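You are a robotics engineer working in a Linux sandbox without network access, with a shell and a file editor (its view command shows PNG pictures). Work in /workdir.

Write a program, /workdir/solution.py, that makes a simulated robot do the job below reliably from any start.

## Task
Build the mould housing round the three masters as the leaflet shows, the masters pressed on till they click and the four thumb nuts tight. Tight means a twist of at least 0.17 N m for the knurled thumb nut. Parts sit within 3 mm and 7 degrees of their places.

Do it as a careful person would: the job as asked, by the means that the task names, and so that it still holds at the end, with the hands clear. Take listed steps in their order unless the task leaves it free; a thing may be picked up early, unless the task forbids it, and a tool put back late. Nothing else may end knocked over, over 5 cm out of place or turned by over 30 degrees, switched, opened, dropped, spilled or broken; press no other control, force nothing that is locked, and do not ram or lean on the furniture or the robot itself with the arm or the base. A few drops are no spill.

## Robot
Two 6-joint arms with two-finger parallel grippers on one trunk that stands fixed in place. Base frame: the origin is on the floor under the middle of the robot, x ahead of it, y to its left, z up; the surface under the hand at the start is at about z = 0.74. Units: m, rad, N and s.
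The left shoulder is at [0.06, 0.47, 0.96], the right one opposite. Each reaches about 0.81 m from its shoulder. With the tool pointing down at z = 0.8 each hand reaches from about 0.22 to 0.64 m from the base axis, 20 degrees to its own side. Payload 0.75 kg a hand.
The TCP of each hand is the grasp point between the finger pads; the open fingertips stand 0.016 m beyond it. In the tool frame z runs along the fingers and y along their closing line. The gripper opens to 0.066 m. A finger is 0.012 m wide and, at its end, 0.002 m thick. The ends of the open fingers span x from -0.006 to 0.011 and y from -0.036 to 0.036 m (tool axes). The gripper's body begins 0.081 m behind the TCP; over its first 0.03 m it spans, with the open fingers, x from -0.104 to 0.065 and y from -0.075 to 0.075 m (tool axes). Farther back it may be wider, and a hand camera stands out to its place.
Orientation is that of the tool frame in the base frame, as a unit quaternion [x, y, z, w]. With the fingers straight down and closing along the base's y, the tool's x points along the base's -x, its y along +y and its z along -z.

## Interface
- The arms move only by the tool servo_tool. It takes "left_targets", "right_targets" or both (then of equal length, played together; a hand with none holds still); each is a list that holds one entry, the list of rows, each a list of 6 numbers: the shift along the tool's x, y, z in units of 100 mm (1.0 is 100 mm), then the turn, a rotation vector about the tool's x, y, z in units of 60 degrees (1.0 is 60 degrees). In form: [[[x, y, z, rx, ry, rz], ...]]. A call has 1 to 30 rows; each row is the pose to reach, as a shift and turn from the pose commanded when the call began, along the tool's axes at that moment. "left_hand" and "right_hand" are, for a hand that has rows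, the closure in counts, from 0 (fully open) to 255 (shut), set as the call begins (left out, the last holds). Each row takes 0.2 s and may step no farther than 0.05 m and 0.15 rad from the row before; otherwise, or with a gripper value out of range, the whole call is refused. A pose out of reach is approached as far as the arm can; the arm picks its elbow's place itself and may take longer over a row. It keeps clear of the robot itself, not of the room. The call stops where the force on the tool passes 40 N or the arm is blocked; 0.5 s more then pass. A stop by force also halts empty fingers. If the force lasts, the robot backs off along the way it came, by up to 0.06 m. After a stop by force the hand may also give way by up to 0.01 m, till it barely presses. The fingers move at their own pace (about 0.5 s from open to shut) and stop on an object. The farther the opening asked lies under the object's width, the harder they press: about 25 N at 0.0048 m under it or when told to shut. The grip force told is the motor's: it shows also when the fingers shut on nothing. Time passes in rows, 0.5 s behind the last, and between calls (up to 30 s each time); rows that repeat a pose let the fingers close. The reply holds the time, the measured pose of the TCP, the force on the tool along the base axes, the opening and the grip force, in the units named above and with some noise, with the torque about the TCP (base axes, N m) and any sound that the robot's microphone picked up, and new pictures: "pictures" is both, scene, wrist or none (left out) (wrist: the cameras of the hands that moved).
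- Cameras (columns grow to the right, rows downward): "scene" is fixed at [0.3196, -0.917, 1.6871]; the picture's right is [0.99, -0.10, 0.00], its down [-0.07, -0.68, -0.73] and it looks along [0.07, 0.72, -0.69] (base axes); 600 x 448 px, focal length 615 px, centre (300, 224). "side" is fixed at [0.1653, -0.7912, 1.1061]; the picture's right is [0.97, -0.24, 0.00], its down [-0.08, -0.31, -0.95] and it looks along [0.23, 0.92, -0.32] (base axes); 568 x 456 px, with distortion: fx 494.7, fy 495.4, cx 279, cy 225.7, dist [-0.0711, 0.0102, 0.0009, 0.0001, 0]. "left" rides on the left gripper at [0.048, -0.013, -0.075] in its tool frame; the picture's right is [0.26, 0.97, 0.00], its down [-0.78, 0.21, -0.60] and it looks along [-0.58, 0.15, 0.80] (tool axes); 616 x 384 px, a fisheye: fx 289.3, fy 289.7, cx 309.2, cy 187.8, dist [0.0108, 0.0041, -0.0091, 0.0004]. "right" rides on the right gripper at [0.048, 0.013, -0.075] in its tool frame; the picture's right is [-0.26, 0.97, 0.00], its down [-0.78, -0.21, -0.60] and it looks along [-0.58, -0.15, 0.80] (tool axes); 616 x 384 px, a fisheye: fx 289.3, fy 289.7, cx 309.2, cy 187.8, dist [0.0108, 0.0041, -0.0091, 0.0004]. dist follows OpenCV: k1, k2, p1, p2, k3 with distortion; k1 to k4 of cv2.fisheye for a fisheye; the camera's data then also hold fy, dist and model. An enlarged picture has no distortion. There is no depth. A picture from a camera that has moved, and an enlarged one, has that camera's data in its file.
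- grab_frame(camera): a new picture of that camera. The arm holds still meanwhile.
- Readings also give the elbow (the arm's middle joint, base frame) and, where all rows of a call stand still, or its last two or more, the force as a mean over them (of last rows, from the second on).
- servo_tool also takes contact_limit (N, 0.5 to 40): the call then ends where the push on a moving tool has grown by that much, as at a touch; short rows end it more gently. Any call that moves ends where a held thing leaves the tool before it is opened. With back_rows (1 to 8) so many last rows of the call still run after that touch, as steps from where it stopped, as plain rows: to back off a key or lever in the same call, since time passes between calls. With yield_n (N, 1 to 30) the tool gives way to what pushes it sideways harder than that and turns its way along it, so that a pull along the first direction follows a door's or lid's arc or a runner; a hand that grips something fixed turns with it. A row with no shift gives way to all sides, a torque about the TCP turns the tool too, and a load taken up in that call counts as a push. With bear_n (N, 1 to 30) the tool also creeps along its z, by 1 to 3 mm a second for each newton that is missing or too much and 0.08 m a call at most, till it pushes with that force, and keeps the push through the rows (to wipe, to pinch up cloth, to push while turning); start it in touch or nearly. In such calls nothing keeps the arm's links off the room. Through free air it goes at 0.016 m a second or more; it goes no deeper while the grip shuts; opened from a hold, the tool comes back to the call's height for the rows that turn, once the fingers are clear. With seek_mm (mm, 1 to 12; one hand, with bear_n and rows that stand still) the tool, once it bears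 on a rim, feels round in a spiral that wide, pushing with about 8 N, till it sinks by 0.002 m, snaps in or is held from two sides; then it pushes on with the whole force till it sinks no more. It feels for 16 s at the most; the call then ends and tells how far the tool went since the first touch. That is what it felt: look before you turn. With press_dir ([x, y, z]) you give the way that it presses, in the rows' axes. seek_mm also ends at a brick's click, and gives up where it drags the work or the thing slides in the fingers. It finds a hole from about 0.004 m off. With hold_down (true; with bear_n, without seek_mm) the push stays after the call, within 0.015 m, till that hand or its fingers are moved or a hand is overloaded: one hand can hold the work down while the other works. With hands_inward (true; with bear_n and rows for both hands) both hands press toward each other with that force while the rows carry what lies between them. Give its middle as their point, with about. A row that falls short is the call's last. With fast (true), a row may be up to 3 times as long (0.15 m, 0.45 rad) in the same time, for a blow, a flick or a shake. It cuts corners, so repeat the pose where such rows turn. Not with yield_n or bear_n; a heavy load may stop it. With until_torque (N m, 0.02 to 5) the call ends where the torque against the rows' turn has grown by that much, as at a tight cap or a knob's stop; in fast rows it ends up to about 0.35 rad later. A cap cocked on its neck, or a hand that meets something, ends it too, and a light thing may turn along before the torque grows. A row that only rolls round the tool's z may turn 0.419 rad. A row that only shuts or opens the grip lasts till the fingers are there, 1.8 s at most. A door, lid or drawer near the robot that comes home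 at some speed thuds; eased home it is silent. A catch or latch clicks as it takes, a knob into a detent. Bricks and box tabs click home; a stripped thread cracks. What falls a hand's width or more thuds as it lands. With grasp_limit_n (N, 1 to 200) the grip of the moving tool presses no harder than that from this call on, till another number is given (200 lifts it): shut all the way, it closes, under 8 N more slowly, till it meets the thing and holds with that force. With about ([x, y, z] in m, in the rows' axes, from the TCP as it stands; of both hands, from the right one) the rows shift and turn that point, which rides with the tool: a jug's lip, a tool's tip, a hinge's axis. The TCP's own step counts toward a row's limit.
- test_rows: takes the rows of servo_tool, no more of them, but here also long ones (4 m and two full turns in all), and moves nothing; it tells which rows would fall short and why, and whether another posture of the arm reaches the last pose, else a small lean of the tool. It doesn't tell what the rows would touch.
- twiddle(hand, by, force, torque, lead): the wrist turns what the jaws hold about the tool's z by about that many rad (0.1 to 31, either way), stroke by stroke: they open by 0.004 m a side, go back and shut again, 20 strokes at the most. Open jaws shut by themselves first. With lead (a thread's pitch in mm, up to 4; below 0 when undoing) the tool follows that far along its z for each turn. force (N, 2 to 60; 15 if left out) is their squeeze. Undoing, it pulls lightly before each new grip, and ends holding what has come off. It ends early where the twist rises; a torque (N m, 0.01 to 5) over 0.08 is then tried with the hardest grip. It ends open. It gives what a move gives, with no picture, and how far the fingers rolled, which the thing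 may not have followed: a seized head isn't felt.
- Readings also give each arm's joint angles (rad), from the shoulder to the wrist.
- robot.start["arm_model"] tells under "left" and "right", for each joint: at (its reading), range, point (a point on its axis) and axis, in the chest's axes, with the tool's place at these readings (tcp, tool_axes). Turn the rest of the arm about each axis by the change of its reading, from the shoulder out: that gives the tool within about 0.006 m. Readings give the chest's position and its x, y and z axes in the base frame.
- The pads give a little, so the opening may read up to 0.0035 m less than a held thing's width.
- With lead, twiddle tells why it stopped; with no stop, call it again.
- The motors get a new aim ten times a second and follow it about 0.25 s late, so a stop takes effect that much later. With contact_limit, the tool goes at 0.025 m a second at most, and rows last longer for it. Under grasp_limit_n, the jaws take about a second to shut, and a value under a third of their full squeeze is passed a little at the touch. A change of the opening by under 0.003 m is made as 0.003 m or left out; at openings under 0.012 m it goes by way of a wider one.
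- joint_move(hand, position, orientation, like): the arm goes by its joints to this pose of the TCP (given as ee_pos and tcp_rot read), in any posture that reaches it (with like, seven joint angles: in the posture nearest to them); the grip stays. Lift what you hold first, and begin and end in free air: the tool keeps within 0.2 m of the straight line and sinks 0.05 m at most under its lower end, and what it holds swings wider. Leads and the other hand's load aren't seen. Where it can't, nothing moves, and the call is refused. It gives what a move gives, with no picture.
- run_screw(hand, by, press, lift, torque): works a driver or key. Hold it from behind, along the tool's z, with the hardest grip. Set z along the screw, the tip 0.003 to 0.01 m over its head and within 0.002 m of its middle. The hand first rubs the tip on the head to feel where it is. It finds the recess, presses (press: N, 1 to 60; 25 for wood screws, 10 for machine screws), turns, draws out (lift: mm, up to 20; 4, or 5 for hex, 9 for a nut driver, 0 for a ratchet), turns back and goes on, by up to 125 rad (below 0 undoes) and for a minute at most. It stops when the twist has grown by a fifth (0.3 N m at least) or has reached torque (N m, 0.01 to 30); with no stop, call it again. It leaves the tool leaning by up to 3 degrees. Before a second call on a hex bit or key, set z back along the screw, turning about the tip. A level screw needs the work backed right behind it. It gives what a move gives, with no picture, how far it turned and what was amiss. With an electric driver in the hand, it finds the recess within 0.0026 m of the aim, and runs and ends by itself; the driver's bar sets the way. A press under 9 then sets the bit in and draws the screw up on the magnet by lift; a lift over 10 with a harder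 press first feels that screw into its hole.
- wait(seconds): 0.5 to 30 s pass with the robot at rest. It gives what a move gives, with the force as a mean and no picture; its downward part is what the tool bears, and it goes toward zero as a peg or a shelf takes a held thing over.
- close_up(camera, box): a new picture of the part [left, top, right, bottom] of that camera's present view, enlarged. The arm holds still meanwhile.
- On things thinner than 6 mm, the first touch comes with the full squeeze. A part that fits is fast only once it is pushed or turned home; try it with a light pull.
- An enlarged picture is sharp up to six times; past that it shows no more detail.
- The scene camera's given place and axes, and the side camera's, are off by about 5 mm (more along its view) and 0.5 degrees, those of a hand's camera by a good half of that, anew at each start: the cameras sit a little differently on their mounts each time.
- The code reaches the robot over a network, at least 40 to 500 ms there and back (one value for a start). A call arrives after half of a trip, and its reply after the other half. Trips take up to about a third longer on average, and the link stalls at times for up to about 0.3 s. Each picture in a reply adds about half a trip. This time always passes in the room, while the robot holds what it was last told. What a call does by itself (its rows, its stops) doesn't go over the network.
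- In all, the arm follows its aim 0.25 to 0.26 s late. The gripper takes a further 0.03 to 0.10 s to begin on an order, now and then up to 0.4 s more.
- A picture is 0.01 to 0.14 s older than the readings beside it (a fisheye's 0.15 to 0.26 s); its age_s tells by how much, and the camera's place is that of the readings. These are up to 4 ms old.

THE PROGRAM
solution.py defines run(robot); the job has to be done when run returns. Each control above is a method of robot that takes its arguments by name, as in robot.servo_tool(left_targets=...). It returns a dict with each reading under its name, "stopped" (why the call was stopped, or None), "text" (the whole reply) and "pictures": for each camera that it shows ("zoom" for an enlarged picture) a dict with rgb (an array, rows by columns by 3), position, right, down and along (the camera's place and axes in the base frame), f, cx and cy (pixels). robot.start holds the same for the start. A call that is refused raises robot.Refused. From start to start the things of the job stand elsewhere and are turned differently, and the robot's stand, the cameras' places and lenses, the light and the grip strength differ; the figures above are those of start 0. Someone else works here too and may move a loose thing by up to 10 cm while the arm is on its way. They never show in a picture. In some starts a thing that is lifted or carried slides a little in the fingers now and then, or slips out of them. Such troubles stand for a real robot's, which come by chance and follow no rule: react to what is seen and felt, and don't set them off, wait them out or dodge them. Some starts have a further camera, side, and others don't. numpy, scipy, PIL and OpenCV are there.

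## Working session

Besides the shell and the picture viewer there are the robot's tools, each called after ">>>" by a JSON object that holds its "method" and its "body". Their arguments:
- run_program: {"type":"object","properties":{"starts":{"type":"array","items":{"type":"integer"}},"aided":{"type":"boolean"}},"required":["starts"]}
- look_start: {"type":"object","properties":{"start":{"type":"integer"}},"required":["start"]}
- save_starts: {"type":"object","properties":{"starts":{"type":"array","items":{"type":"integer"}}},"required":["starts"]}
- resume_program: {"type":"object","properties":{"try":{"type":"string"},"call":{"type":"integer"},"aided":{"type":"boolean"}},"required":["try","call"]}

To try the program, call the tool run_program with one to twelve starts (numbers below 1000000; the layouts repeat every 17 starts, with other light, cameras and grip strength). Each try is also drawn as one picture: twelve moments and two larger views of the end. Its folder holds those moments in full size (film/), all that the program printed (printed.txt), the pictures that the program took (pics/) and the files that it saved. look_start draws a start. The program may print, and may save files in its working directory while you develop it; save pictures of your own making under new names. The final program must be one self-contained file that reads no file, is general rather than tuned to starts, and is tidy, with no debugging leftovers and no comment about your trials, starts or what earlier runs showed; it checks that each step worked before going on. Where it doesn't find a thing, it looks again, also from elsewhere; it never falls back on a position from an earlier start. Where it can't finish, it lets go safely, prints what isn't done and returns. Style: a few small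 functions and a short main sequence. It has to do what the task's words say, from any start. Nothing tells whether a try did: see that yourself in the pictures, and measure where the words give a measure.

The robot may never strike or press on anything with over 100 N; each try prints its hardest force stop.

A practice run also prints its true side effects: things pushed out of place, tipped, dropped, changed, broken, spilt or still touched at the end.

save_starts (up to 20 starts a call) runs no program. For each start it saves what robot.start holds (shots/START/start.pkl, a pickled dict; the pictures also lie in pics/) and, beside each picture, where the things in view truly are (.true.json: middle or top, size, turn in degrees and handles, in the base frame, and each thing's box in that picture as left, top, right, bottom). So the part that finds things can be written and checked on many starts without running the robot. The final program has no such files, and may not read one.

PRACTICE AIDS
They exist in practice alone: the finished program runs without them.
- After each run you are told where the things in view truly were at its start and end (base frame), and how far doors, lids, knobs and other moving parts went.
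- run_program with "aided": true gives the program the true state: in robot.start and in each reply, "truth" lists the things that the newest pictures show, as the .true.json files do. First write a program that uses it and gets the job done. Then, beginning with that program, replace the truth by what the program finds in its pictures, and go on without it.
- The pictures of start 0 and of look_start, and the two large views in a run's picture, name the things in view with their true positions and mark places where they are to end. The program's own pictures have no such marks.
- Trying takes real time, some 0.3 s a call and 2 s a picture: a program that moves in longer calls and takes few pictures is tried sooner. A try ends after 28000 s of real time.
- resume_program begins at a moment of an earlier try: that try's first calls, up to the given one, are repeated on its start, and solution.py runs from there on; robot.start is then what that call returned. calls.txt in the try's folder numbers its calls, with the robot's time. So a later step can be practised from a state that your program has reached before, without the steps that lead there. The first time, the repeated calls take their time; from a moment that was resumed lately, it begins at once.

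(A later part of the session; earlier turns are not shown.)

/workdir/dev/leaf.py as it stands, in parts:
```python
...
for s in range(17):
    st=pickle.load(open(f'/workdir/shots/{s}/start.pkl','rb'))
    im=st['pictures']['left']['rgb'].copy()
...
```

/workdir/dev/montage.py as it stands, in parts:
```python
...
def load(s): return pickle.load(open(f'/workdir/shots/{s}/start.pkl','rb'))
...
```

>>> {"method": "run_program", "body": {"starts": [0]}}

```text
start 0: the program ran to its end; ended at 6 s after 16 calls; force stops 0; side effects: none; picture: runs/003_start0/film.png
truly, at the start (base frame, m): slotted corner post middle [0.373, 0.266, 0.775], turned -26.0 degrees; slotted corner post middle [0.422, 0.323, 0.775], turned -89.0 degrees; slotted corner post middle [0.337, 0.173, 0.775], turned -44.0 degrees; slotted corner post middle [0.256, 0.027, 0.752], turned 28.0 degrees; long acrylic wall middle [0.55, -0.185, 0.773], turned -90.0 degrees; long acrylic wall middle [0.495, -0.185, 0.773], turned -90.0 degrees; short acrylic wall middle [0.44, -0.185, 0.773], turned -90.0 degrees; short acrylic wall middle [0.385, -0.185, 0.773], turned -90.0 degrees; black clamp frame middle [0.51, 0.27, 0.766], turned -90.0 degrees; orange egg master middle [0.339, -0.024, 0.762], turned -140.0 degrees; purple crystal master middle [0.363, 0.125, 0.762], turned -96.0 degrees; red cone master middle [0.375, 0.028, 0.759], turned -31.0 degrees; knurled thumb nut middle [0.441, -0.086, 0.757], turned -24.0 degrees; knurled thumb nut middle [0.38, -0.097, 0.757], turned 117.0 degrees; knurled thumb nut middle [0.487, -0.296, 0.757], turned 159.0 degrees; knurled thumb nut middle [0.364, -0.339, 0.746], turned -122.0 degrees
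truly, at the end (base frame, m): slotted corner post middle [0.373, 0.266, 0.775], turned -26.0 degrees; slotted corner post middle [0.422, 0.323, 0.775], turned -89.0 degrees; slotted corner post middle [0.337, 0.173, 0.775], turned -44.0 degrees; slotted corner post middle [0.256, 0.027, 0.752], turned 28.0 degrees; long acrylic wall middle [0.55, -0.185, 0.773], turned -90.0 degrees; long acrylic wall middle [0.495, -0.185, 0.773], turned -90.0 degrees; short acrylic wall middle [0.44, -0.185, 0.773], turned -90.0 degrees; short acrylic wall middle [0.385, -0.185, 0.773], turned -90.0 degrees; black clamp frame middle [0.51, 0.27, 0.766], turned -90.0 degrees; orange egg master middle [0.339, -0.024, 0.762], turned -140.0 degrees; purple crystal master middle [0.363, 0.125, 0.762], turned -96.0 degrees; red cone master middle [0.375, 0.028, 0.759], turned -31.0 degrees; knurled thumb nut middle [0.441, -0.086, 0.757], turned -24.0 degrees; knurled thumb nut middle [0.38, -0.097, 0.757], turned 117.0 degrees; knurled thumb nut middle [0.487, -0.296, 0.757], turned 159.0 degrees; knurled thumb nut middle [0.364, -0.339, 0.746], turned -122.0 degrees
6.09 times; it has an f, cx and cy of its own
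6.41 times; it has an f, cx and cy of its own
5.45 times; it has an f, cx and cy of its own
5.92 times; it has an f, cx and cy of its own
6.12 times; it has an f, cx and cy of its own
5.83 times; it has an f, cx and cy of its own
7.05 times; it has an f, cx and cy of its own
6.25 times; it has an f, cx and cy of its own
7.24 times; it has an f, cx and cy of its own
7.94 times; it has an f, cx and cy of its own
7.94 times; it has an f, cx and cy of its own
6.47 times; it has an f, cx and cy of its own
6.80 times; it has an f, cx and cy of its own
4.76 times; it has an f, cx and cy of its own
3.50 times; it has an f, cx and cy of its own
8.82 times; it has an f, cx and cy of its own
```

```bash
cd /workdir; cat > dev/tile.py <<'E'
import sys, cv2, numpy as np
# usage: tile.py out cols width files...
out=sys.argv[1]; cols=int(sys.argv[2]); w=int(sys.argv[3]); fs=sys.argv[4:]
ims=[]
for f in fs:
    im=cv2.imread(f)
    h=int(im.shape[0]*w/im.shape[1]); im=cv2.resize(im,(w,h),interpolation=cv2.INTER_AREA)
    cv2.putText(im,f.split('/')[-1][:-4],(4,16),0,0.5,(0,255,255),1)
    ims.append(im)
rows=[]
for i in range(0,len(ims),cols):
    r=ims[i:i+cols]; H=max(a.shape[0] for a in r)
    r=[np.pad(a,((0,H-a.shape[0]),(0,0),(0,0))) for a in r]
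    r+= [np.zeros((H,w,3),np.uint8)]*(cols-len(r))
    rows.append(np.hstack(r))
cv2.imwrite(out,np.vstack(rows))
E
python3 - <<'E'
import cv2,numpy as np
ims=[cv2.imread(f'/workdir/runs/003_start0/pics/00{i}_zoom.png')[::-1,::-1] for i in (2,1,6,5,4,3)]
cv2.imwrite('/workdir/out/a.png',np.vstack([np.hstack(ims[:3]),np.hstack(ims[3:])]))
E
python3 dev/tile.py out/b.png 4 460 runs/003_start0/pics/00[789]_zoom.png runs/003_start0/pics/01*_zoom.png
```

```text
(no output)
```

View /workdir/out/a.png

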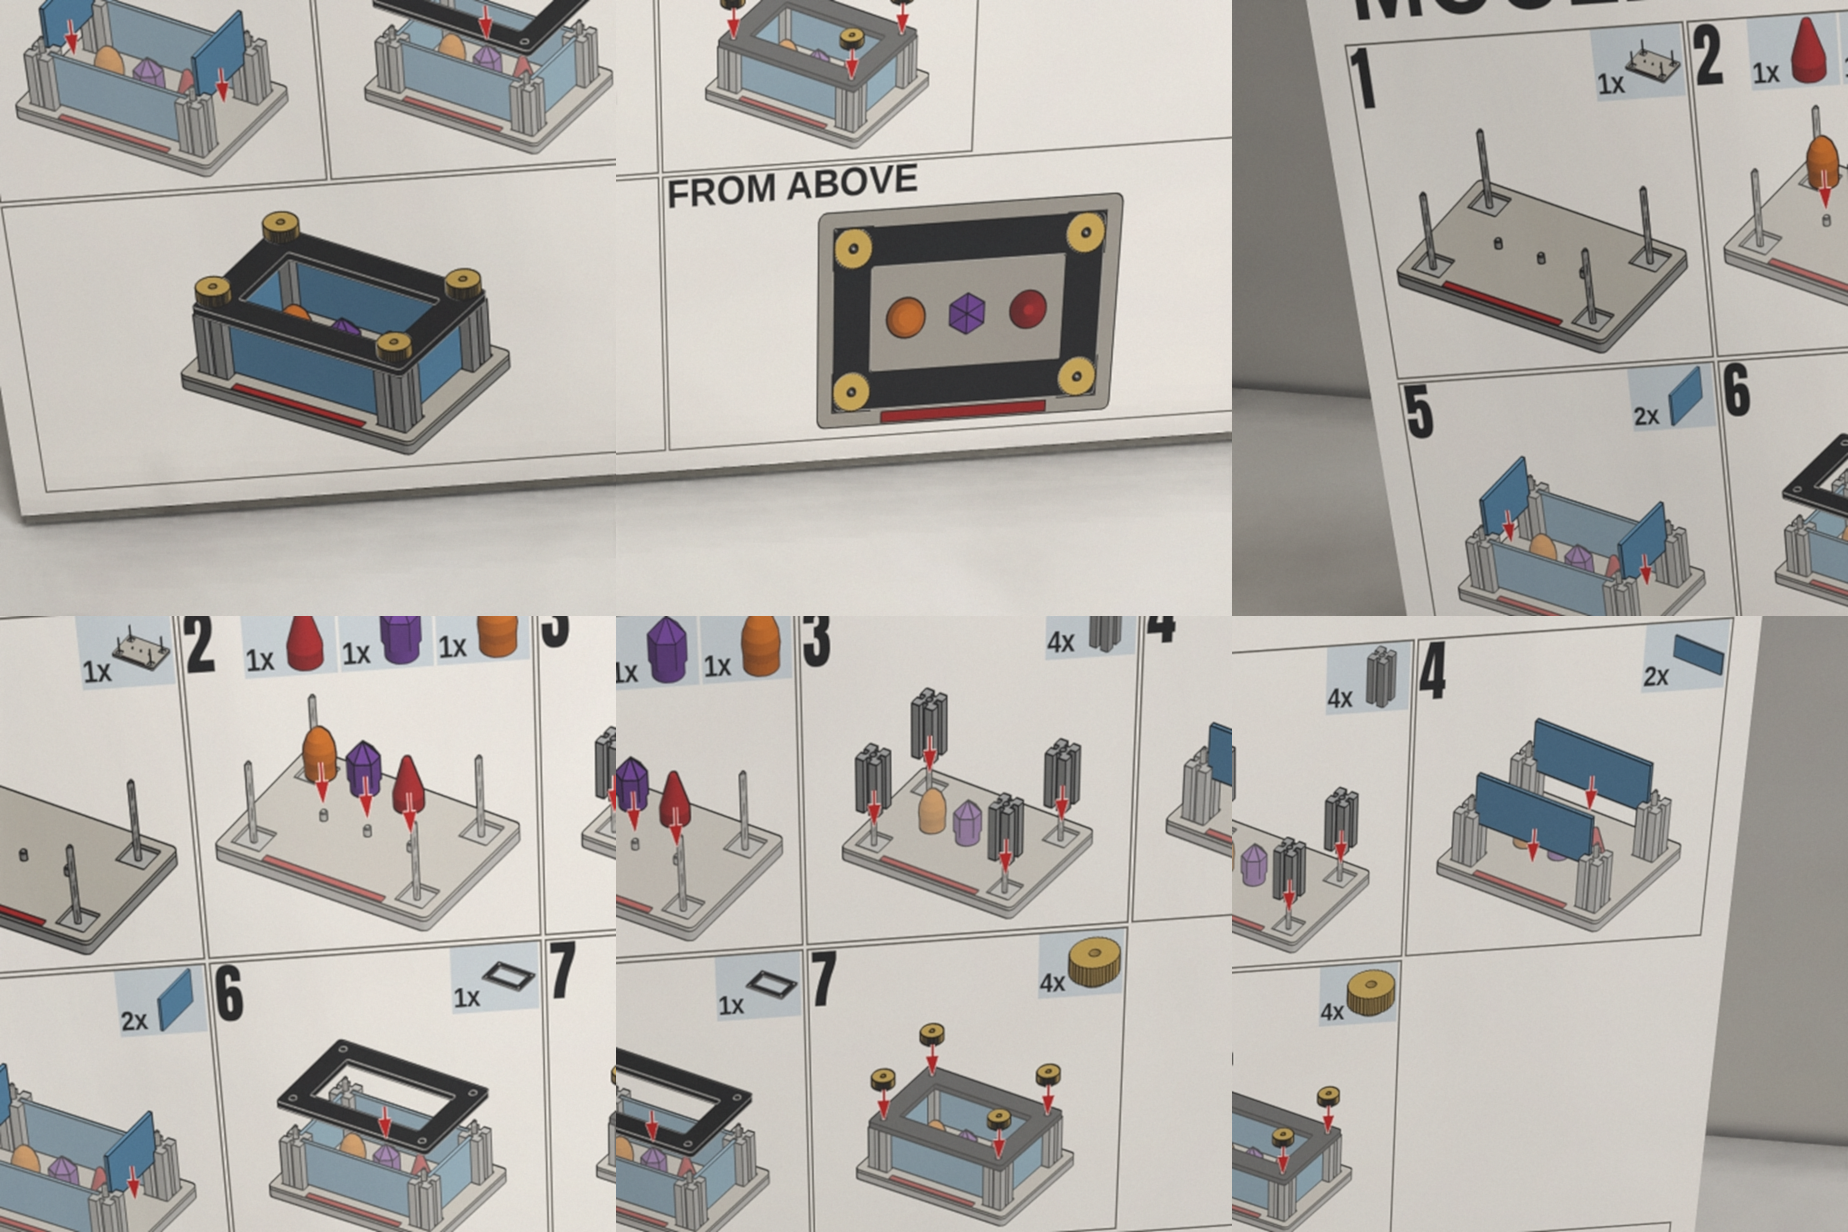

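View /workdir/out/b.png

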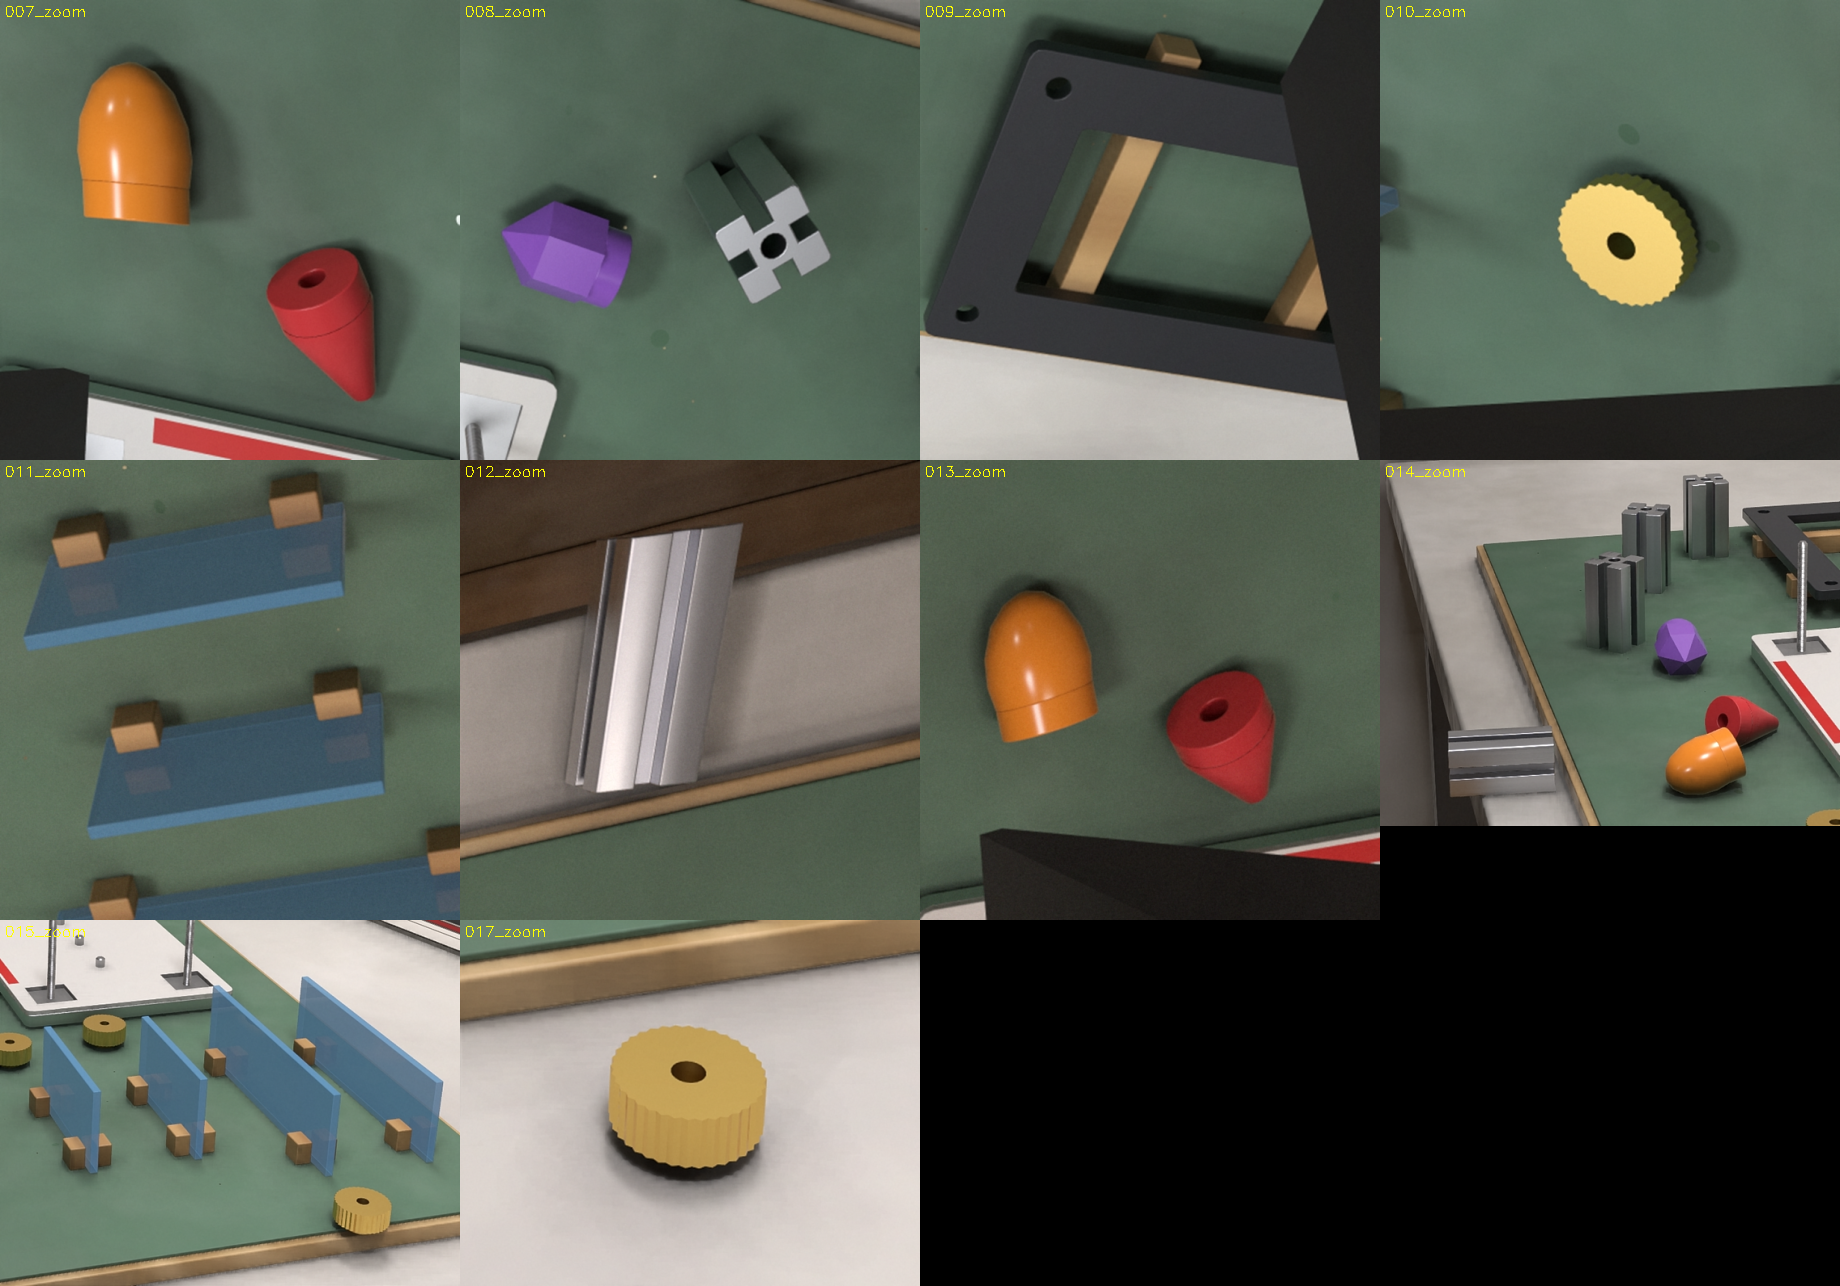

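View /workdir/out/m0.png

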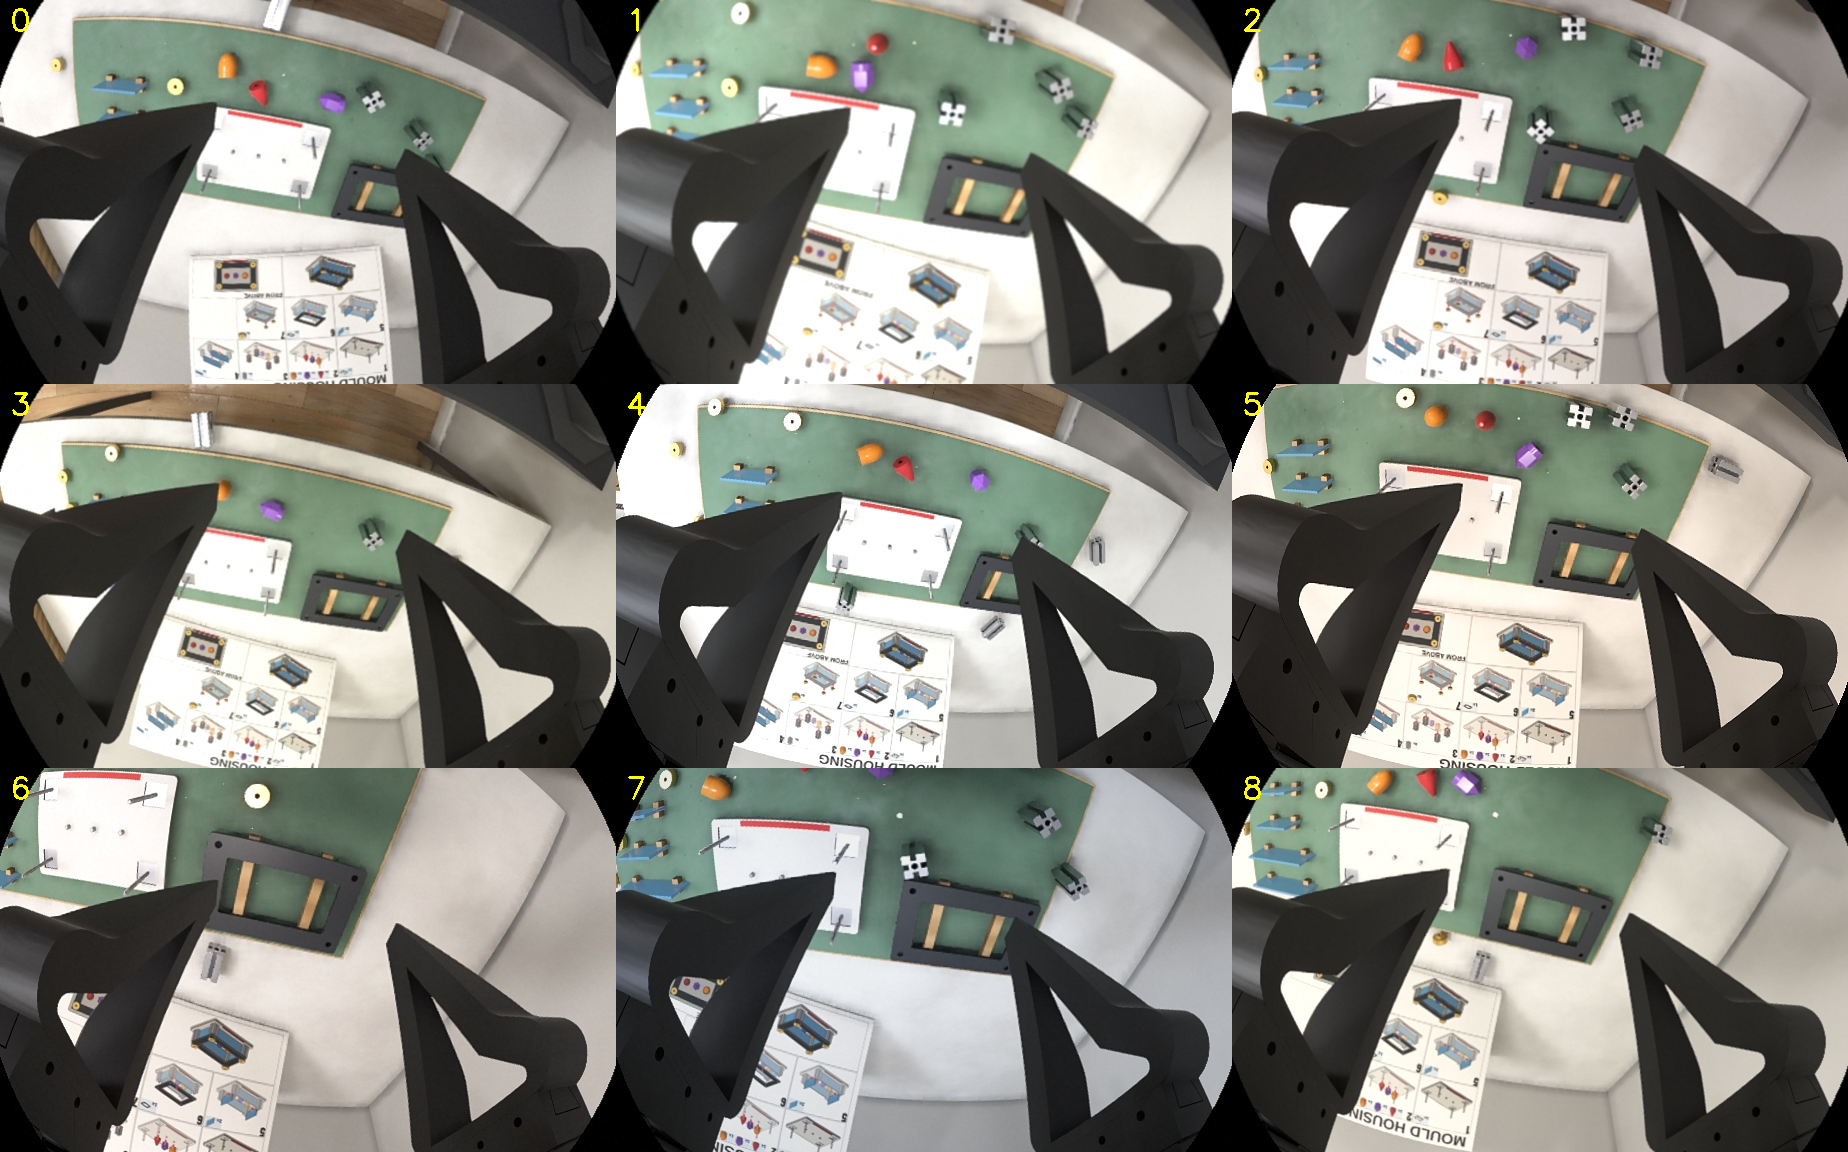

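```bash
cd /workdir; cat > solution.py <<'E'
import numpy as np, cv2, os, time, pickle
from scipy.spatial.transform import Rotation as Rot
def run(robot):
    print(os.getcwd(), os.cpu_count(), time.time())
    t=time.time(); a=np.random.rand(600,600); [a@a for _ in range(20)]; print('mm',time.time()-t)
    log=[]
    def call(name,**k):
        t=time.time(); r=getattr(robot,name)(**k); r.pop('pictures',None); log.append((name,k,r,time.time()-t)); return r
    # small steps back and forth along each tool axis
    for ax in range(6):
        for s in [1]*6+[-1]*12+[1]*6:
            row=[0]*6; row[ax]=s*(0.02 if ax<3 else 0.015)
            call('servo_tool',left_targets=[[row]],right_targets=[[row]])
    call('wait',seconds=2)
    for i in range(3): call('grab_frame',camera='left')
    for i in range(3): call('close_up',camera='left',box=[200,50,400,250])
    pickle.dump((robot.start,log),open('log.pkl','wb'))
    print(time.time())
E
```

```text
(no output)
```

>>> {"method": "run_program", "body": {"starts": [0,1]}}

```text
start 0: the program ran to its end; ended at 144 s after 151 calls; force stops 0; side effects: none; picture: runs/004_start0/film.png
truly, at the start (base frame, m): slotted corner post middle [0.373, 0.266, 0.775], turned -26.0 degrees; slotted corner post middle [0.422, 0.323, 0.775], turned -89.0 degrees; slotted corner post middle [0.337, 0.173, 0.775], turned -44.0 degrees; slotted corner post middle [0.256, 0.027, 0.752], turned 28.0 degrees; long acrylic wall middle [0.55, -0.185, 0.773], turned -90.0 degrees; long acrylic wall middle [0.495, -0.185, 0.773], turned -90.0 degrees; short acrylic wall middle [0.44, -0.185, 0.773], turned -90.0 degrees; short acrylic wall middle [0.385, -0.185, 0.773], turned -90.0 degrees; black clamp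 frame middle [0.51, 0.27, 0.766], turned -90.0 degrees; orange egg master middle [0.339, -0.024, 0.762], turned -140.0 degrees; purple crystal master middle [0.363, 0.125, 0.762], turned -96.0 degrees; red cone master middle [0.375, 0.028, 0.759], turned -31.0 degrees; knurled thumb nut middle [0.441, -0.086, 0.757], turned -24.0 degrees; knurled thumb nut middle [0.38, -0.097, 0.757], turned 117.0 degrees; knurled thumb nut middle [0.487, -0.296, 0.757], turned 159.0 degrees; knurled thumb nut middle [0.364, -0.339, 0.746], turned -122.0 degrees
truly, at the end (base frame, m): slotted corner post middle [0.373, 0.266, 0.775], turned -26.0 degrees; slotted corner post middle [0.422, 0.323, 0.775], turned -89.0 degrees; slotted corner post middle [0.337, 0.173, 0.775], turned -44.0 degrees; slotted corner post middle [0.256, 0.027, 0.752], turned 28.0 degrees; long acrylic wall middle [0.55, -0.185, 0.773], turned -90.0 degrees; long acrylic wall middle [0.495, -0.185, 0.773], turned -90.0 degrees; short acrylic wall middle [0.44, -0.185, 0.773], turned -90.0 degrees; short acrylic wall middle [0.385, -0.185, 0.773], turned -90.0 degrees; black clamp frame middle [0.51, 0.27, 0.766], turned -90.0 degrees; orange egg master middle [0.339, -0.024, 0.762], turned -140.0 degrees; purple crystal master middle [0.363, 0.125, 0.762], turned -96.0 degrees; red cone master middle [0.375, 0.028, 0.759], turned -31.0 degrees; knurled thumb nut middle [0.441, -0.086, 0.757], turned -24.0 degrees; knurled thumb nut middle [0.38, -0.097, 0.757], turned 117.0 degrees; knurled thumb nut middle [0.487, -0.296, 0.757], turned 159.0 degrees; knurled thumb nut middle [0.364, -0.339, 0.746], turned -122.0 degrees
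/workdir/runs/004_start0 2 1798682395.40374
mm 0.1696610450744629
1798682502.4388146

start 1: the program ran to its end; ended at 115 s after 151 calls; force stops 0; side effects: none; picture: runs/004_start1/film.png
truly, at the start (base frame, m): slotted corner post middle [0.357, 0.334, 0.775], turned -176.0 degrees; slotted corner post middle [0.384, 0.172, 0.775], turned 95.0 degrees; slotted corner post middle [0.287, 0.195, 0.775], turned -82.0 degrees; slotted corner post middle [0.325, 0.279, 0.775], turned 40.0 degrees; long acrylic wall middle [0.55, -0.185, 0.773], turned -90.0 degrees; long acrylic wall middle [0.495, -0.185, 0.773], turned -90.0 degrees; short acrylic wall middle [0.44, -0.185, 0.773], turned -90.0 degrees; short acrylic wall middle [0.385, -0.185, 0.773], turned -90.0 degrees; black clamp frame middle [0.51, 0.27, 0.766], turned -90.0 degrees; orange egg master middle [0.37, 0.024, 0.763], turned 86.0 degrees; purple crystal master middle [0.375, 0.07, 0.762], turned 11.0 degrees; red cone master middle [0.335, 0.08, 0.769], turned -90.0 degrees; knurled thumb nut middle [0.408, -0.102, 0.757], turned 157.0 degrees; knurled thumb nut middle [0.314, -0.087, 0.757], turned 47.0 degrees; knurled thumb nut middle [0.293, -0.291, 0.757], turned -63.0 degrees; knurled thumb nut middle [0.392, -0.314, 0.746], turned 167.0 degrees
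truly, at the end (base frame, m): slotted corner post middle [0.357, 0.334, 0.775], turned -176.0 degrees; slotted corner post middle [0.384, 0.172, 0.775], turned 95.0 degrees; slotted corner post middle [0.287, 0.195, 0.775], turned -82.0 degrees; slotted corner post middle [0.325, 0.279, 0.775], turned 40.0 degrees; long acrylic wall middle [0.55, -0.185, 0.773], turned -90.0 degrees; long acrylic wall middle [0.495, -0.185, 0.773], turned -90.0 degrees; short acrylic wall middle [0.44, -0.185, 0.773], turned -90.0 degrees; short acrylic wall middle [0.385, -0.185, 0.773], turned -90.0 degrees; black clamp frame middle [0.51, 0.27, 0.766], turned -90.0 degrees; orange egg master middle [0.37, 0.024, 0.763], turned 86.0 degrees; purple crystal master middle [0.375, 0.07, 0.762], turned 11.0 degrees; red cone master middle [0.335, 0.08, 0.769], turned -90.0 degrees; knurled thumb nut middle [0.408, -0.102, 0.757], turned 157.0 degrees; knurled thumb nut middle [0.314, -0.087, 0.757], turned 47.0 degrees; knurled thumb nut middle [0.293, -0.291, 0.757], turned -63.0 degrees; knurled thumb nut middle [0.392, -0.314, 0.746], turned 167.0 degrees
/workdir/runs/004_start1 2 1798682395.713786
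mm 0.15078139305114746
1798682483.951811
```

```bash
cd /workdir; ls runs/*; cat runs/00[45]*/printed.txt
```

```text
runs/002_start0:
calls.txt
film
film.png
pics
printed.txt
solution.py

runs/003_start0:
calls.txt
film
film.png
pics
printed.txt
solution.py

runs/004_start0:
calls.txt
film
film.png
log.pkl
pics
printed.txt
solution.py

runs/004_start1:
calls.txt
film
film.png
log.pkl
pics
printed.txt
solution.py
/workdir/runs/004_start0 2 1798682395.40374
mm 0.1696610450744629
1798682502.4388146
/workdir/runs/004_start1 2 1798682395.713786
mm 0.15078139305114746
1798682483.951811
```

```bash
cd /workdir; cat > dev/an1.py <<'E'
import pickle, numpy as np, sys
from scipy.spatial.transform import Rotation as Rot
np.set_printoptions(precision=2,suppress=True,linewidth=200)
st,log=pickle.load(open(sys.argv[1],'rb'))
print([ (n,round(t,2)) for n,k,r,t in log[-10:]])
hand='left'
p=np.array(st[hand+'_ee_pos']); R=Rot.from_quat(st[hand+'_tcp_rot'])
q0=np.array(st[hand+'_joint angles'])
for i,(n,k,r,t) in enumerate(log[:72]):
    row=np.array(k['left_targets'][0][0])
    p=p+R.apply(row[:3]*0.1); R=R*Rot.from_rotvec(row[3:]*np.pi/3)
    e=np.array(r[hand+'_ee_pos'])-p
    er=np.degrees((Rot.from_quat(r[hand+'_tcp_rot'])*R.inv()).as_rotvec())
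    if i<48 and i%24<19: print(i,(p-st[hand+'_ee_pos'])*1000,e*1000,er,((np.array(r[hand+'_joint angles'])-q0)*1000)[[0,1,3,4,5,6]].astype(int),r[hand+'_force'])
E
python3 dev/an1.py runs/004_start0/log.pkl
```

```text
[('servo_tool', 0.57), ('servo_tool', 0.59), ('servo_tool', 0.58), ('wait', 1.41), ('grab_frame', 0.91), ('grab_frame', 0.82), ('grab_frame', 0.87), ('close_up', 0.83), ('close_up', 0.78), ('close_up', 0.75)]
0 [-2.    0.01  0.02] [ 2.1  -0.21 -2.02] [ 0.11 -0.11 -0.  ] [ 2  0  7 -4 -5  2] [4.1, -7.8, 2.5]
1 [-4.    0.02  0.04] [ 2.8  -0.02 -3.24] [ 0.23  0.12 -0.11] [ 4  0 13 -4 -7  2] [4.8, -9.0, 3.9]
2 [-6.    0.04  0.06] [ 2.6  -0.54 -6.16] [ 0.69  0.23 -0.12] [  7  -2  23  -4 -10   6] [5.7, -11.2, 3.9]
3 [-8.    0.05  0.08] [ 2.2  -0.65 -5.78] [ 0.69  0.23 -0.12] [ 13  -6  28  -4 -12  10] [5.8, -8.3, 3.3]
4 [-10.     0.06   0.1 ] [ 2.3  -0.56 -6.  ] [ 0.69  0.23 -0.12] [ 16 -11  37  -4 -15  16] [5.8, -11.3, 5.3]
5 [-12.     0.07   0.12] [ 2.3  -0.57 -6.22] [ 0.69  0.23 -0.  ] [ 20 -16  46  -4 -19  20] [6.5, -9.1, 4.4]
6 [-10.     0.06   0.1 ] [-0.2  -0.16 -6.2 ] [ 0.69  0.34 -0.11] [ 20 -16  46  -2 -17  20] [1.5, -3.6, -0.9]
7 [-8.    0.05  0.08] [-2.7  -0.35 -5.78] [ 0.69  0.46 -0.11] [ 20 -16  46   0 -17  20] [-1.6, 2.5, -3.9]
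8 [-6.    0.04  0.06] [-2.   -0.04 -2.36] [0.12 0.23 0.  ] [ 14 -16  35   0 -14  16] [-4.4, 6.2, -5.1]
9 [-4.    0.02  0.04] [-2.8   0.18 -1.24] [0.11 0.11 0.  ] [ 13 -16  32   0 -12  12] [-3.8, 6.2, -4.9]
10 [-2.    0.01  0.02] [-2.7   0.99  1.08] [-0.11  0.    0.  ] [  7 -16  23   0  -8   8] [-5.0, 8.9, -5.0]
11 [0. 0. 0.] [-2.9  1.3  2.4] [-0.23  0.    0.  ] [  4 -13  13   0  -3   6] [-5.7, 8.4, -5.5]
12 [ 2.   -0.01 -0.02] [-3.4   0.91  1.82] [-0.23  0.    0.  ] [ 0 -7  4  0  0  2] [-5.4, 9.3, -4.1]
13 [ 4.   -0.02 -0.04] [-3.2   1.52  2.44] [-0.11  0.    0.  ] [-2 -4 -1  0  4 -1] [-5.9, 8.5, -5.4]
14 [ 6.   -0.04 -0.06] [-2.6   2.14  1.96] [-0.11 -0.    0.12] [-8  0 -5  0  4 -7] [-5.6, 8.1, -5.4]
15 [ 8.   -0.05 -0.08] [-2.9   0.65  2.68] [-0.23  0.    0.  ] [-10  10 -24   0  12  -8] [-5.8, 9.3, -4.9]
16 [10.   -0.06 -0.1 ] [-1.8   0.26  2.2 ] [-0.11  0.11  0.  ] [-14  19 -38   0  16 -14] [-4.9, 8.5, -5.6]
17 [12.   -0.07 -0.12] [-1.8   1.37  2.12] [-0.11  0.11  0.  ] [-20  21 -38   0  18 -19] [-4.9, 7.9, -4.8]
18 [10.   -0.06 -0.1 ] [0.2  1.26 2.2 ] [-0.11  0.11  0.  ] [-20  21 -40   0  18 -19] [0.0, 1.9, 0.0]
24 [0.01 2.   0.04] [ 3.09 -1.5  -6.04] [0.35 0.46 0.  ] [-6  7  9  0 -7 -7] [6.9, -10.8, 4.3]
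25 [0.02 4.   0.08] [ 2.48 -2.2  -5.88] [0.46 0.46 0.  ] [-6  1 18  0 -8 -7] [6.2, -10.9, 5.2]
26 [0.04 6.   0.12] [ 1.06 -1.5  -5.12] [0.46 0.46 0.  ] [ -6 -13  37   0 -15  -7] [6.1, -10.4, 4.3]
27 [0.05 8.   0.16] [ 0.45 -2.6  -5.46] [0.46 0.46 0.  ] [ -6 -18  46   0 -19  -7] [4.9, -10.8, 3.7]
28 [ 0.06 10.    0.2 ] [-0.76 -2.6  -5.7 ] [0.46 0.46 0.  ] [ -6 -28  64   0 -26  -7] [5.4, -9.9, 4.8]
29 [ 0.07 12.    0.24] [-1.67 -3.1  -5.84] [0.46 0.46 0.  ] [ -6 -36  80   1 -33  -7] [4.4, -10.7, 4.0]
30 [ 0.06 10.    0.2 ] [-1.66 -1.   -5.9 ] [0.46 0.46 0.  ] [ -6 -38  80   1 -33  -7] [2.4, -4.7, 0.6]
31 [0.05 8.   0.16] [-1.65  1.   -3.36] [0.23 0.34 0.  ] [ -6 -38  71   1 -28  -7] [-3.2, 4.2, -4.1]
32 [0.04 6.   0.12] [-1.14  2.3   1.58] [-0.11  0.11  0.  ] [ -8 -36  53   1 -19  -7] [-5.4, 8.2, -4.4]
33 [0.02 4.   0.08] [-0.22  3.2   2.42] [-0.23  0.    0.  ] [ -6 -29  42   1 -14  -7] [-4.9, 9.7, -5.1]
34 [0.01 2.   0.04] [0.59 3.3  1.96] [-0.23  0.    0.  ] [ -6 -21  28   1 -10  -7] [-4.9, 9.7, -5.1]
35 [0. 0. 0.] [0.6 2.5 1.6] [-0.23  0.   -0.11] [ -4 -11  11   1  -3  -5] [-5.1, 9.4, -5.8]
36 [-0.01 -2.   -0.04] [1.01 2.4  0.84] [-0.23  0.    0.  ] [-2  0 -1  1  0 -3] [-4.2, 8.8, -5.4]
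37 [-0.02 -4.   -0.08] [1.02 2.8  1.68] [-0.23  0.   -0.11] [  0   8 -17   1   6  -1] [-4.6, 9.5, -5.9]
38 [-0.04 -6.   -0.12] [1.24 2.8  1.62] [-0.23  0.12 -0.11] [  0  17 -33   1  14   0] [-5.3, 10.3, -5.1]
39 [-0.05 -8.   -0.16] [1.15 2.9  1.56] [-0.23  0.12 -0.11] [  2  26 -47   1  18   2] [-4.8, 9.5, -5.5]
40 [ -0.06 -10.    -0.2 ] [0.96 2.2  2.  ] [-0.23  0.   -0.11] [  6  35 -66   1  26   6] [-4.7, 9.8, -6.2]
41 [ -0.07 -12.    -0.24] [1.17 2.4  1.54] [-0.23  0.   -0.11] [  7  44 -80   1  32   6] [-4.2, 10.8, -5.7]
42 [ -0.06 -10.    -0.2 ] [ 1.36 -0.2  -0.6 ] [-0.11  0.12 -0.11] [  7  46 -73   1  24   6] [4.4, -5.7, 3.7]
```

```bash
cd /workdir; cat > dev/kin0.py <<'E'
import pickle, numpy as np, sys
from scipy.spatial.transform import Rotation as Rot
from scipy.optimize import least_squares
np.set_printoptions(precision=4,suppress=True,linewidth=200)
J=[0,1,3,4,5,6]
def fk(m,q):
    R=np.eye(3); t=np.zeros(3)
    for j,qq in zip(J,q):
        a=np.array(m['axis'][j]); a=a/np.linalg.norm(a); p=np.array(m['point'][j])
        Rj=Rot.from_rotvec(a*(qq-m['at'][j])).as_matrix()
        t=t+R@(p-Rj@p); R=R@Rj
    A=Rot.from_matrix(np.array(m['tool_axes']).T).as_matrix()
    return R@np.array(m['tcp'])+t+[0,0,0.96], R@A
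if __name__=='__main__':
  for s in (0,1,2,3):
    st=pickle.load(open(f'shots/{s}/start.pkl','rb'))
    for h in ('left','right'):
        m=st['arm_model'][h]
        p,R=fk(m,np.zeros(6)); print(s,h,p,R.ravel())
        P=np.array(m['point']); print('   ',np.linalg.norm(P[3]-P[1]),np.linalg.norm(P[5]-P[3]),np.linalg.norm(np.array(m['tcp'])-P[5]),P[1])
  st,log=pickle.load(open('runs/004_start0/log.pkl','rb'))
  for hand in ('left','right'):
    m=st['arm_model'][hand]
    p=np.array(st[hand+'_ee_pos']); R=Rot.from_quat(st[hand+'_tcp_rot'])
    q=np.array(st[hand+'_joint angles'])[J]
    out=[]
    for i,(n,k,r,t) in enumerate(log[:144]):
        row=np.array(k['left_targets'][0][0])
        p=p+R.apply(row[:3]*0.1); R=R*Rot.from_rotvec(row[3:]*np.pi/3)
        def f(q):
            a,B=fk(m,q); return np.r_[a-p,(Rot.from_matrix(B)*R.inv()).as_rotvec()]
        q=least_squares(f,q).x
        qm=np.array(r[hand+'_joint angles'])[J]
        out.append(np.r_[q,qm,fk(m,qm)[0]-r[hand+'_ee_pos']])
    out=np.array(out); print(out[:,12:].std(0),out[:,12:].mean(0))
    import matplotlib; matplotlib.use('Agg'); import matplotlib.pyplot as plt
    fig,ax=plt.subplots(6,1,figsize=(16,12))
    for j in range(6):
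        ax[j].plot((out[:,j]-out[0,j])*1000,'.-'); ax[j].plot((out[:,6+j]-out[0,j])*1000,'.-'); ax[j].plot((out[:,j]-out[:,6+j])*1000,'.-'); ax[j].grid(); ax[j].set_ylim(-40,40)
    plt.tight_layout(); plt.savefig(f'out/j_{hand}.png')
E
python3 dev/kin0.py; pip list 2>/dev/null | head -50; which gcc g++ cc
```

```text
0 left [0.1195 0.47   1.7597] [ 1.      0.0007 -0.0008 -0.0007  1.      0.      0.0008 -0.      1.    ]
    0.3058793553020537 0.2999712819587902 0.19974826657570774 [0.06 0.47 0.  ]
0 right [ 0.1193 -0.47    1.7598] [ 1.     -0.0008 -0.0009  0.0008  1.      0.0001  0.0009 -0.0001  1.    ]
    0.30580976112609615 0.30004729627177107 0.19974531283612137 [ 0.06 -0.47  0.  ]
1 left [0.1194 0.4701 1.7598] [ 1.      0.0009 -0.0007 -0.0009  1.     -0.      0.0007  0.      1.    ]
    0.3058044309685522 0.3000574278367393 0.19974368575752274 [0.06 0.47 0.  ]
1 right [ 0.1195 -0.47    1.7597] [ 1.     -0.0009 -0.0008  0.0009  1.     -0.      0.0008  0.      1.    ]
    0.30579689337859534 0.3000390307943285 0.19975147058282203 [ 0.06 -0.47  0.  ]
2 left [0.1195 0.47   1.7597] [ 1.      0.0007 -0.0009 -0.0007  1.      0.      0.0009 -0.      1.    ]
    0.3058663270123078 0.29999526662932535 0.1997400560728869 [0.06 0.47 0.  ]
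2 right [ 0.1195 -0.47    1.7598] [ 1.     -0.0006 -0.0009  0.0006  1.      0.0001  0.0009 -0.0001  1.    ]
    0.3058405466905917 0.3000484294243181 0.19975577588645588 [ 0.06 -0.47  0.  ]
3 left [0.1195 0.47   1.7597] [ 1.      0.0008 -0.0008 -0.0008  1.      0.      0.0008 -0.      1.    ]
    0.3058205192592544 0.3000256822340381 0.1997456883139158 [0.06 0.47 0.  ]
3 right [ 0.1196 -0.47    1.7597] [ 1.     -0.0007 -0.0008  0.0007  1.      0.      0.0008 -0.      1.    ]
    0.3058765273766524 0.29991598823670607 0.19974511258100913 [ 0.06 -0.47  0.  ]
[0.0003 0.0002 0.0003] [0.0001 0.0001 0.    ]Traceback (most recent call last):
  File "/workdir/dev/kin0.py", line 36, in <module>
    import matplotlib; matplotlib.use('Agg'); import matplotlib.pyplot as plt
    ^^^^^^^^^^^^^^^^^
ModuleNotFoundError: No module named 'matplotlib'
which: no gcc in (/usr/local/sbin:/usr/local/bin:/usr/sbin:/usr/bin:/sbin:/bin)
which: no g++ in (/usr/local/sbin:/usr/local/bin:/usr/sbin:/usr/bin:/sbin:/bin)
which: no cc in (/usr/local/sbin:/usr/local/bin:/usr/sbin:/usr/bin:/sbin:/bin)
```

```bash
cd /workdir; cat > dev/plot.py <<'E'
import numpy as np, cv2
COL=[(200,60,0),(0,120,255),(0,150,0),(0,0,220),(160,0,160),(0,160,160),(80,80,80)]
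def panel(series,w=1400,h=170,ylim=None,title='',lines=True):
    im=np.full((h,w,3),255,np.uint8)
    S=[(np.arange(len(s)),np.asarray(s,float)) if not isinstance(s,tuple) else (np.asarray(s[0],float),np.asarray(s[1],float)) for s in series]
    x0=min(s[0].min() for s in S); x1=max(s[0].max() for s in S)+1e-9
    y0,y1=ylim or (min(np.nanmin(s[1]) for s in S),max(np.nanmax(s[1]) for s in S)+1e-9)
    X=lambda x:(50+(x-x0)/(x1-x0)*(w-60)); Y=lambda y:(h-14-(y-y0)/(y1-y0)*(h-24))
    def ticks(a,b,n):
        st=10**np.floor(np.log10((b-a)/n)); st*=[k for k in (1,2,5,10) if st*k>=(b-a)/n][0]
        return np.arange(np.ceil(a/st),np.floor(b/st)+1)*st
    for y in ticks(y0,y1,6):
        cv2.line(im,(50,int(Y(y))),(w,int(Y(y))),(215,215,215) if abs(y)>1e-12 else (140,140,140)); cv2.putText(im,'%g'%round(y,6),(2,int(Y(y))+4),0,0.38,(0,0,0))
    for x in ticks(x0,x1,max(3,w//110)):
        cv2.line(im,(int(X(x)),0),(int(X(x)),h-14),(230,230,230)); cv2.putText(im,'%g'%round(x,6),(int(X(x))-8,h-2),0,0.38,(0,0,0))
    for k,(x,y) in enumerate(S):
        ok=np.isfinite(y); P=np.c_[X(x[ok]),np.clip(Y(y[ok]),-999,9999)].astype(np.int32)
        if lines: cv2.polylines(im,[P],False,COL[k%7],1,cv2.LINE_AA)
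        for p in P: cv2.circle(im,tuple(map(int,p)),2,COL[k%7],-1)
    cv2.putText(im,title,(56,12),0,0.45,(0,0,0))
    return im
def save(f,panels,cols=1):
    while len(panels)%cols: panels.append(np.full_like(panels[0],255))
    cv2.imwrite(f,np.vstack([np.hstack(panels[i:i+cols]) for i in range(0,len(panels),cols)]))
E
python3 - <<'E'
s=open('/workdir/dev/kin0.py').read()
i=s.index('    import matplotlib')
s=s[:i]+'''    import plot
    plot.save(f'out/j_{hand}.png',[plot.panel([(out[:,j]-out[0,j])*1000,(out[:,6+j]-out[0,j])*1000,(out[:,j]-out[:,6+j])*1000],ylim=(-30,30),title=f'J{j} cmd, meas, diff') for j in range(6)])
'''
open('/workdir/dev/kin0.py','w').write(s)
E
python3 dev/kin0.py | tail -2
```

```text
[0.0003 0.0002 0.0003] [0.0001 0.0001 0.    ]
[0.0002 0.0002 0.0003] [0.0001 0.     0.0001]
```

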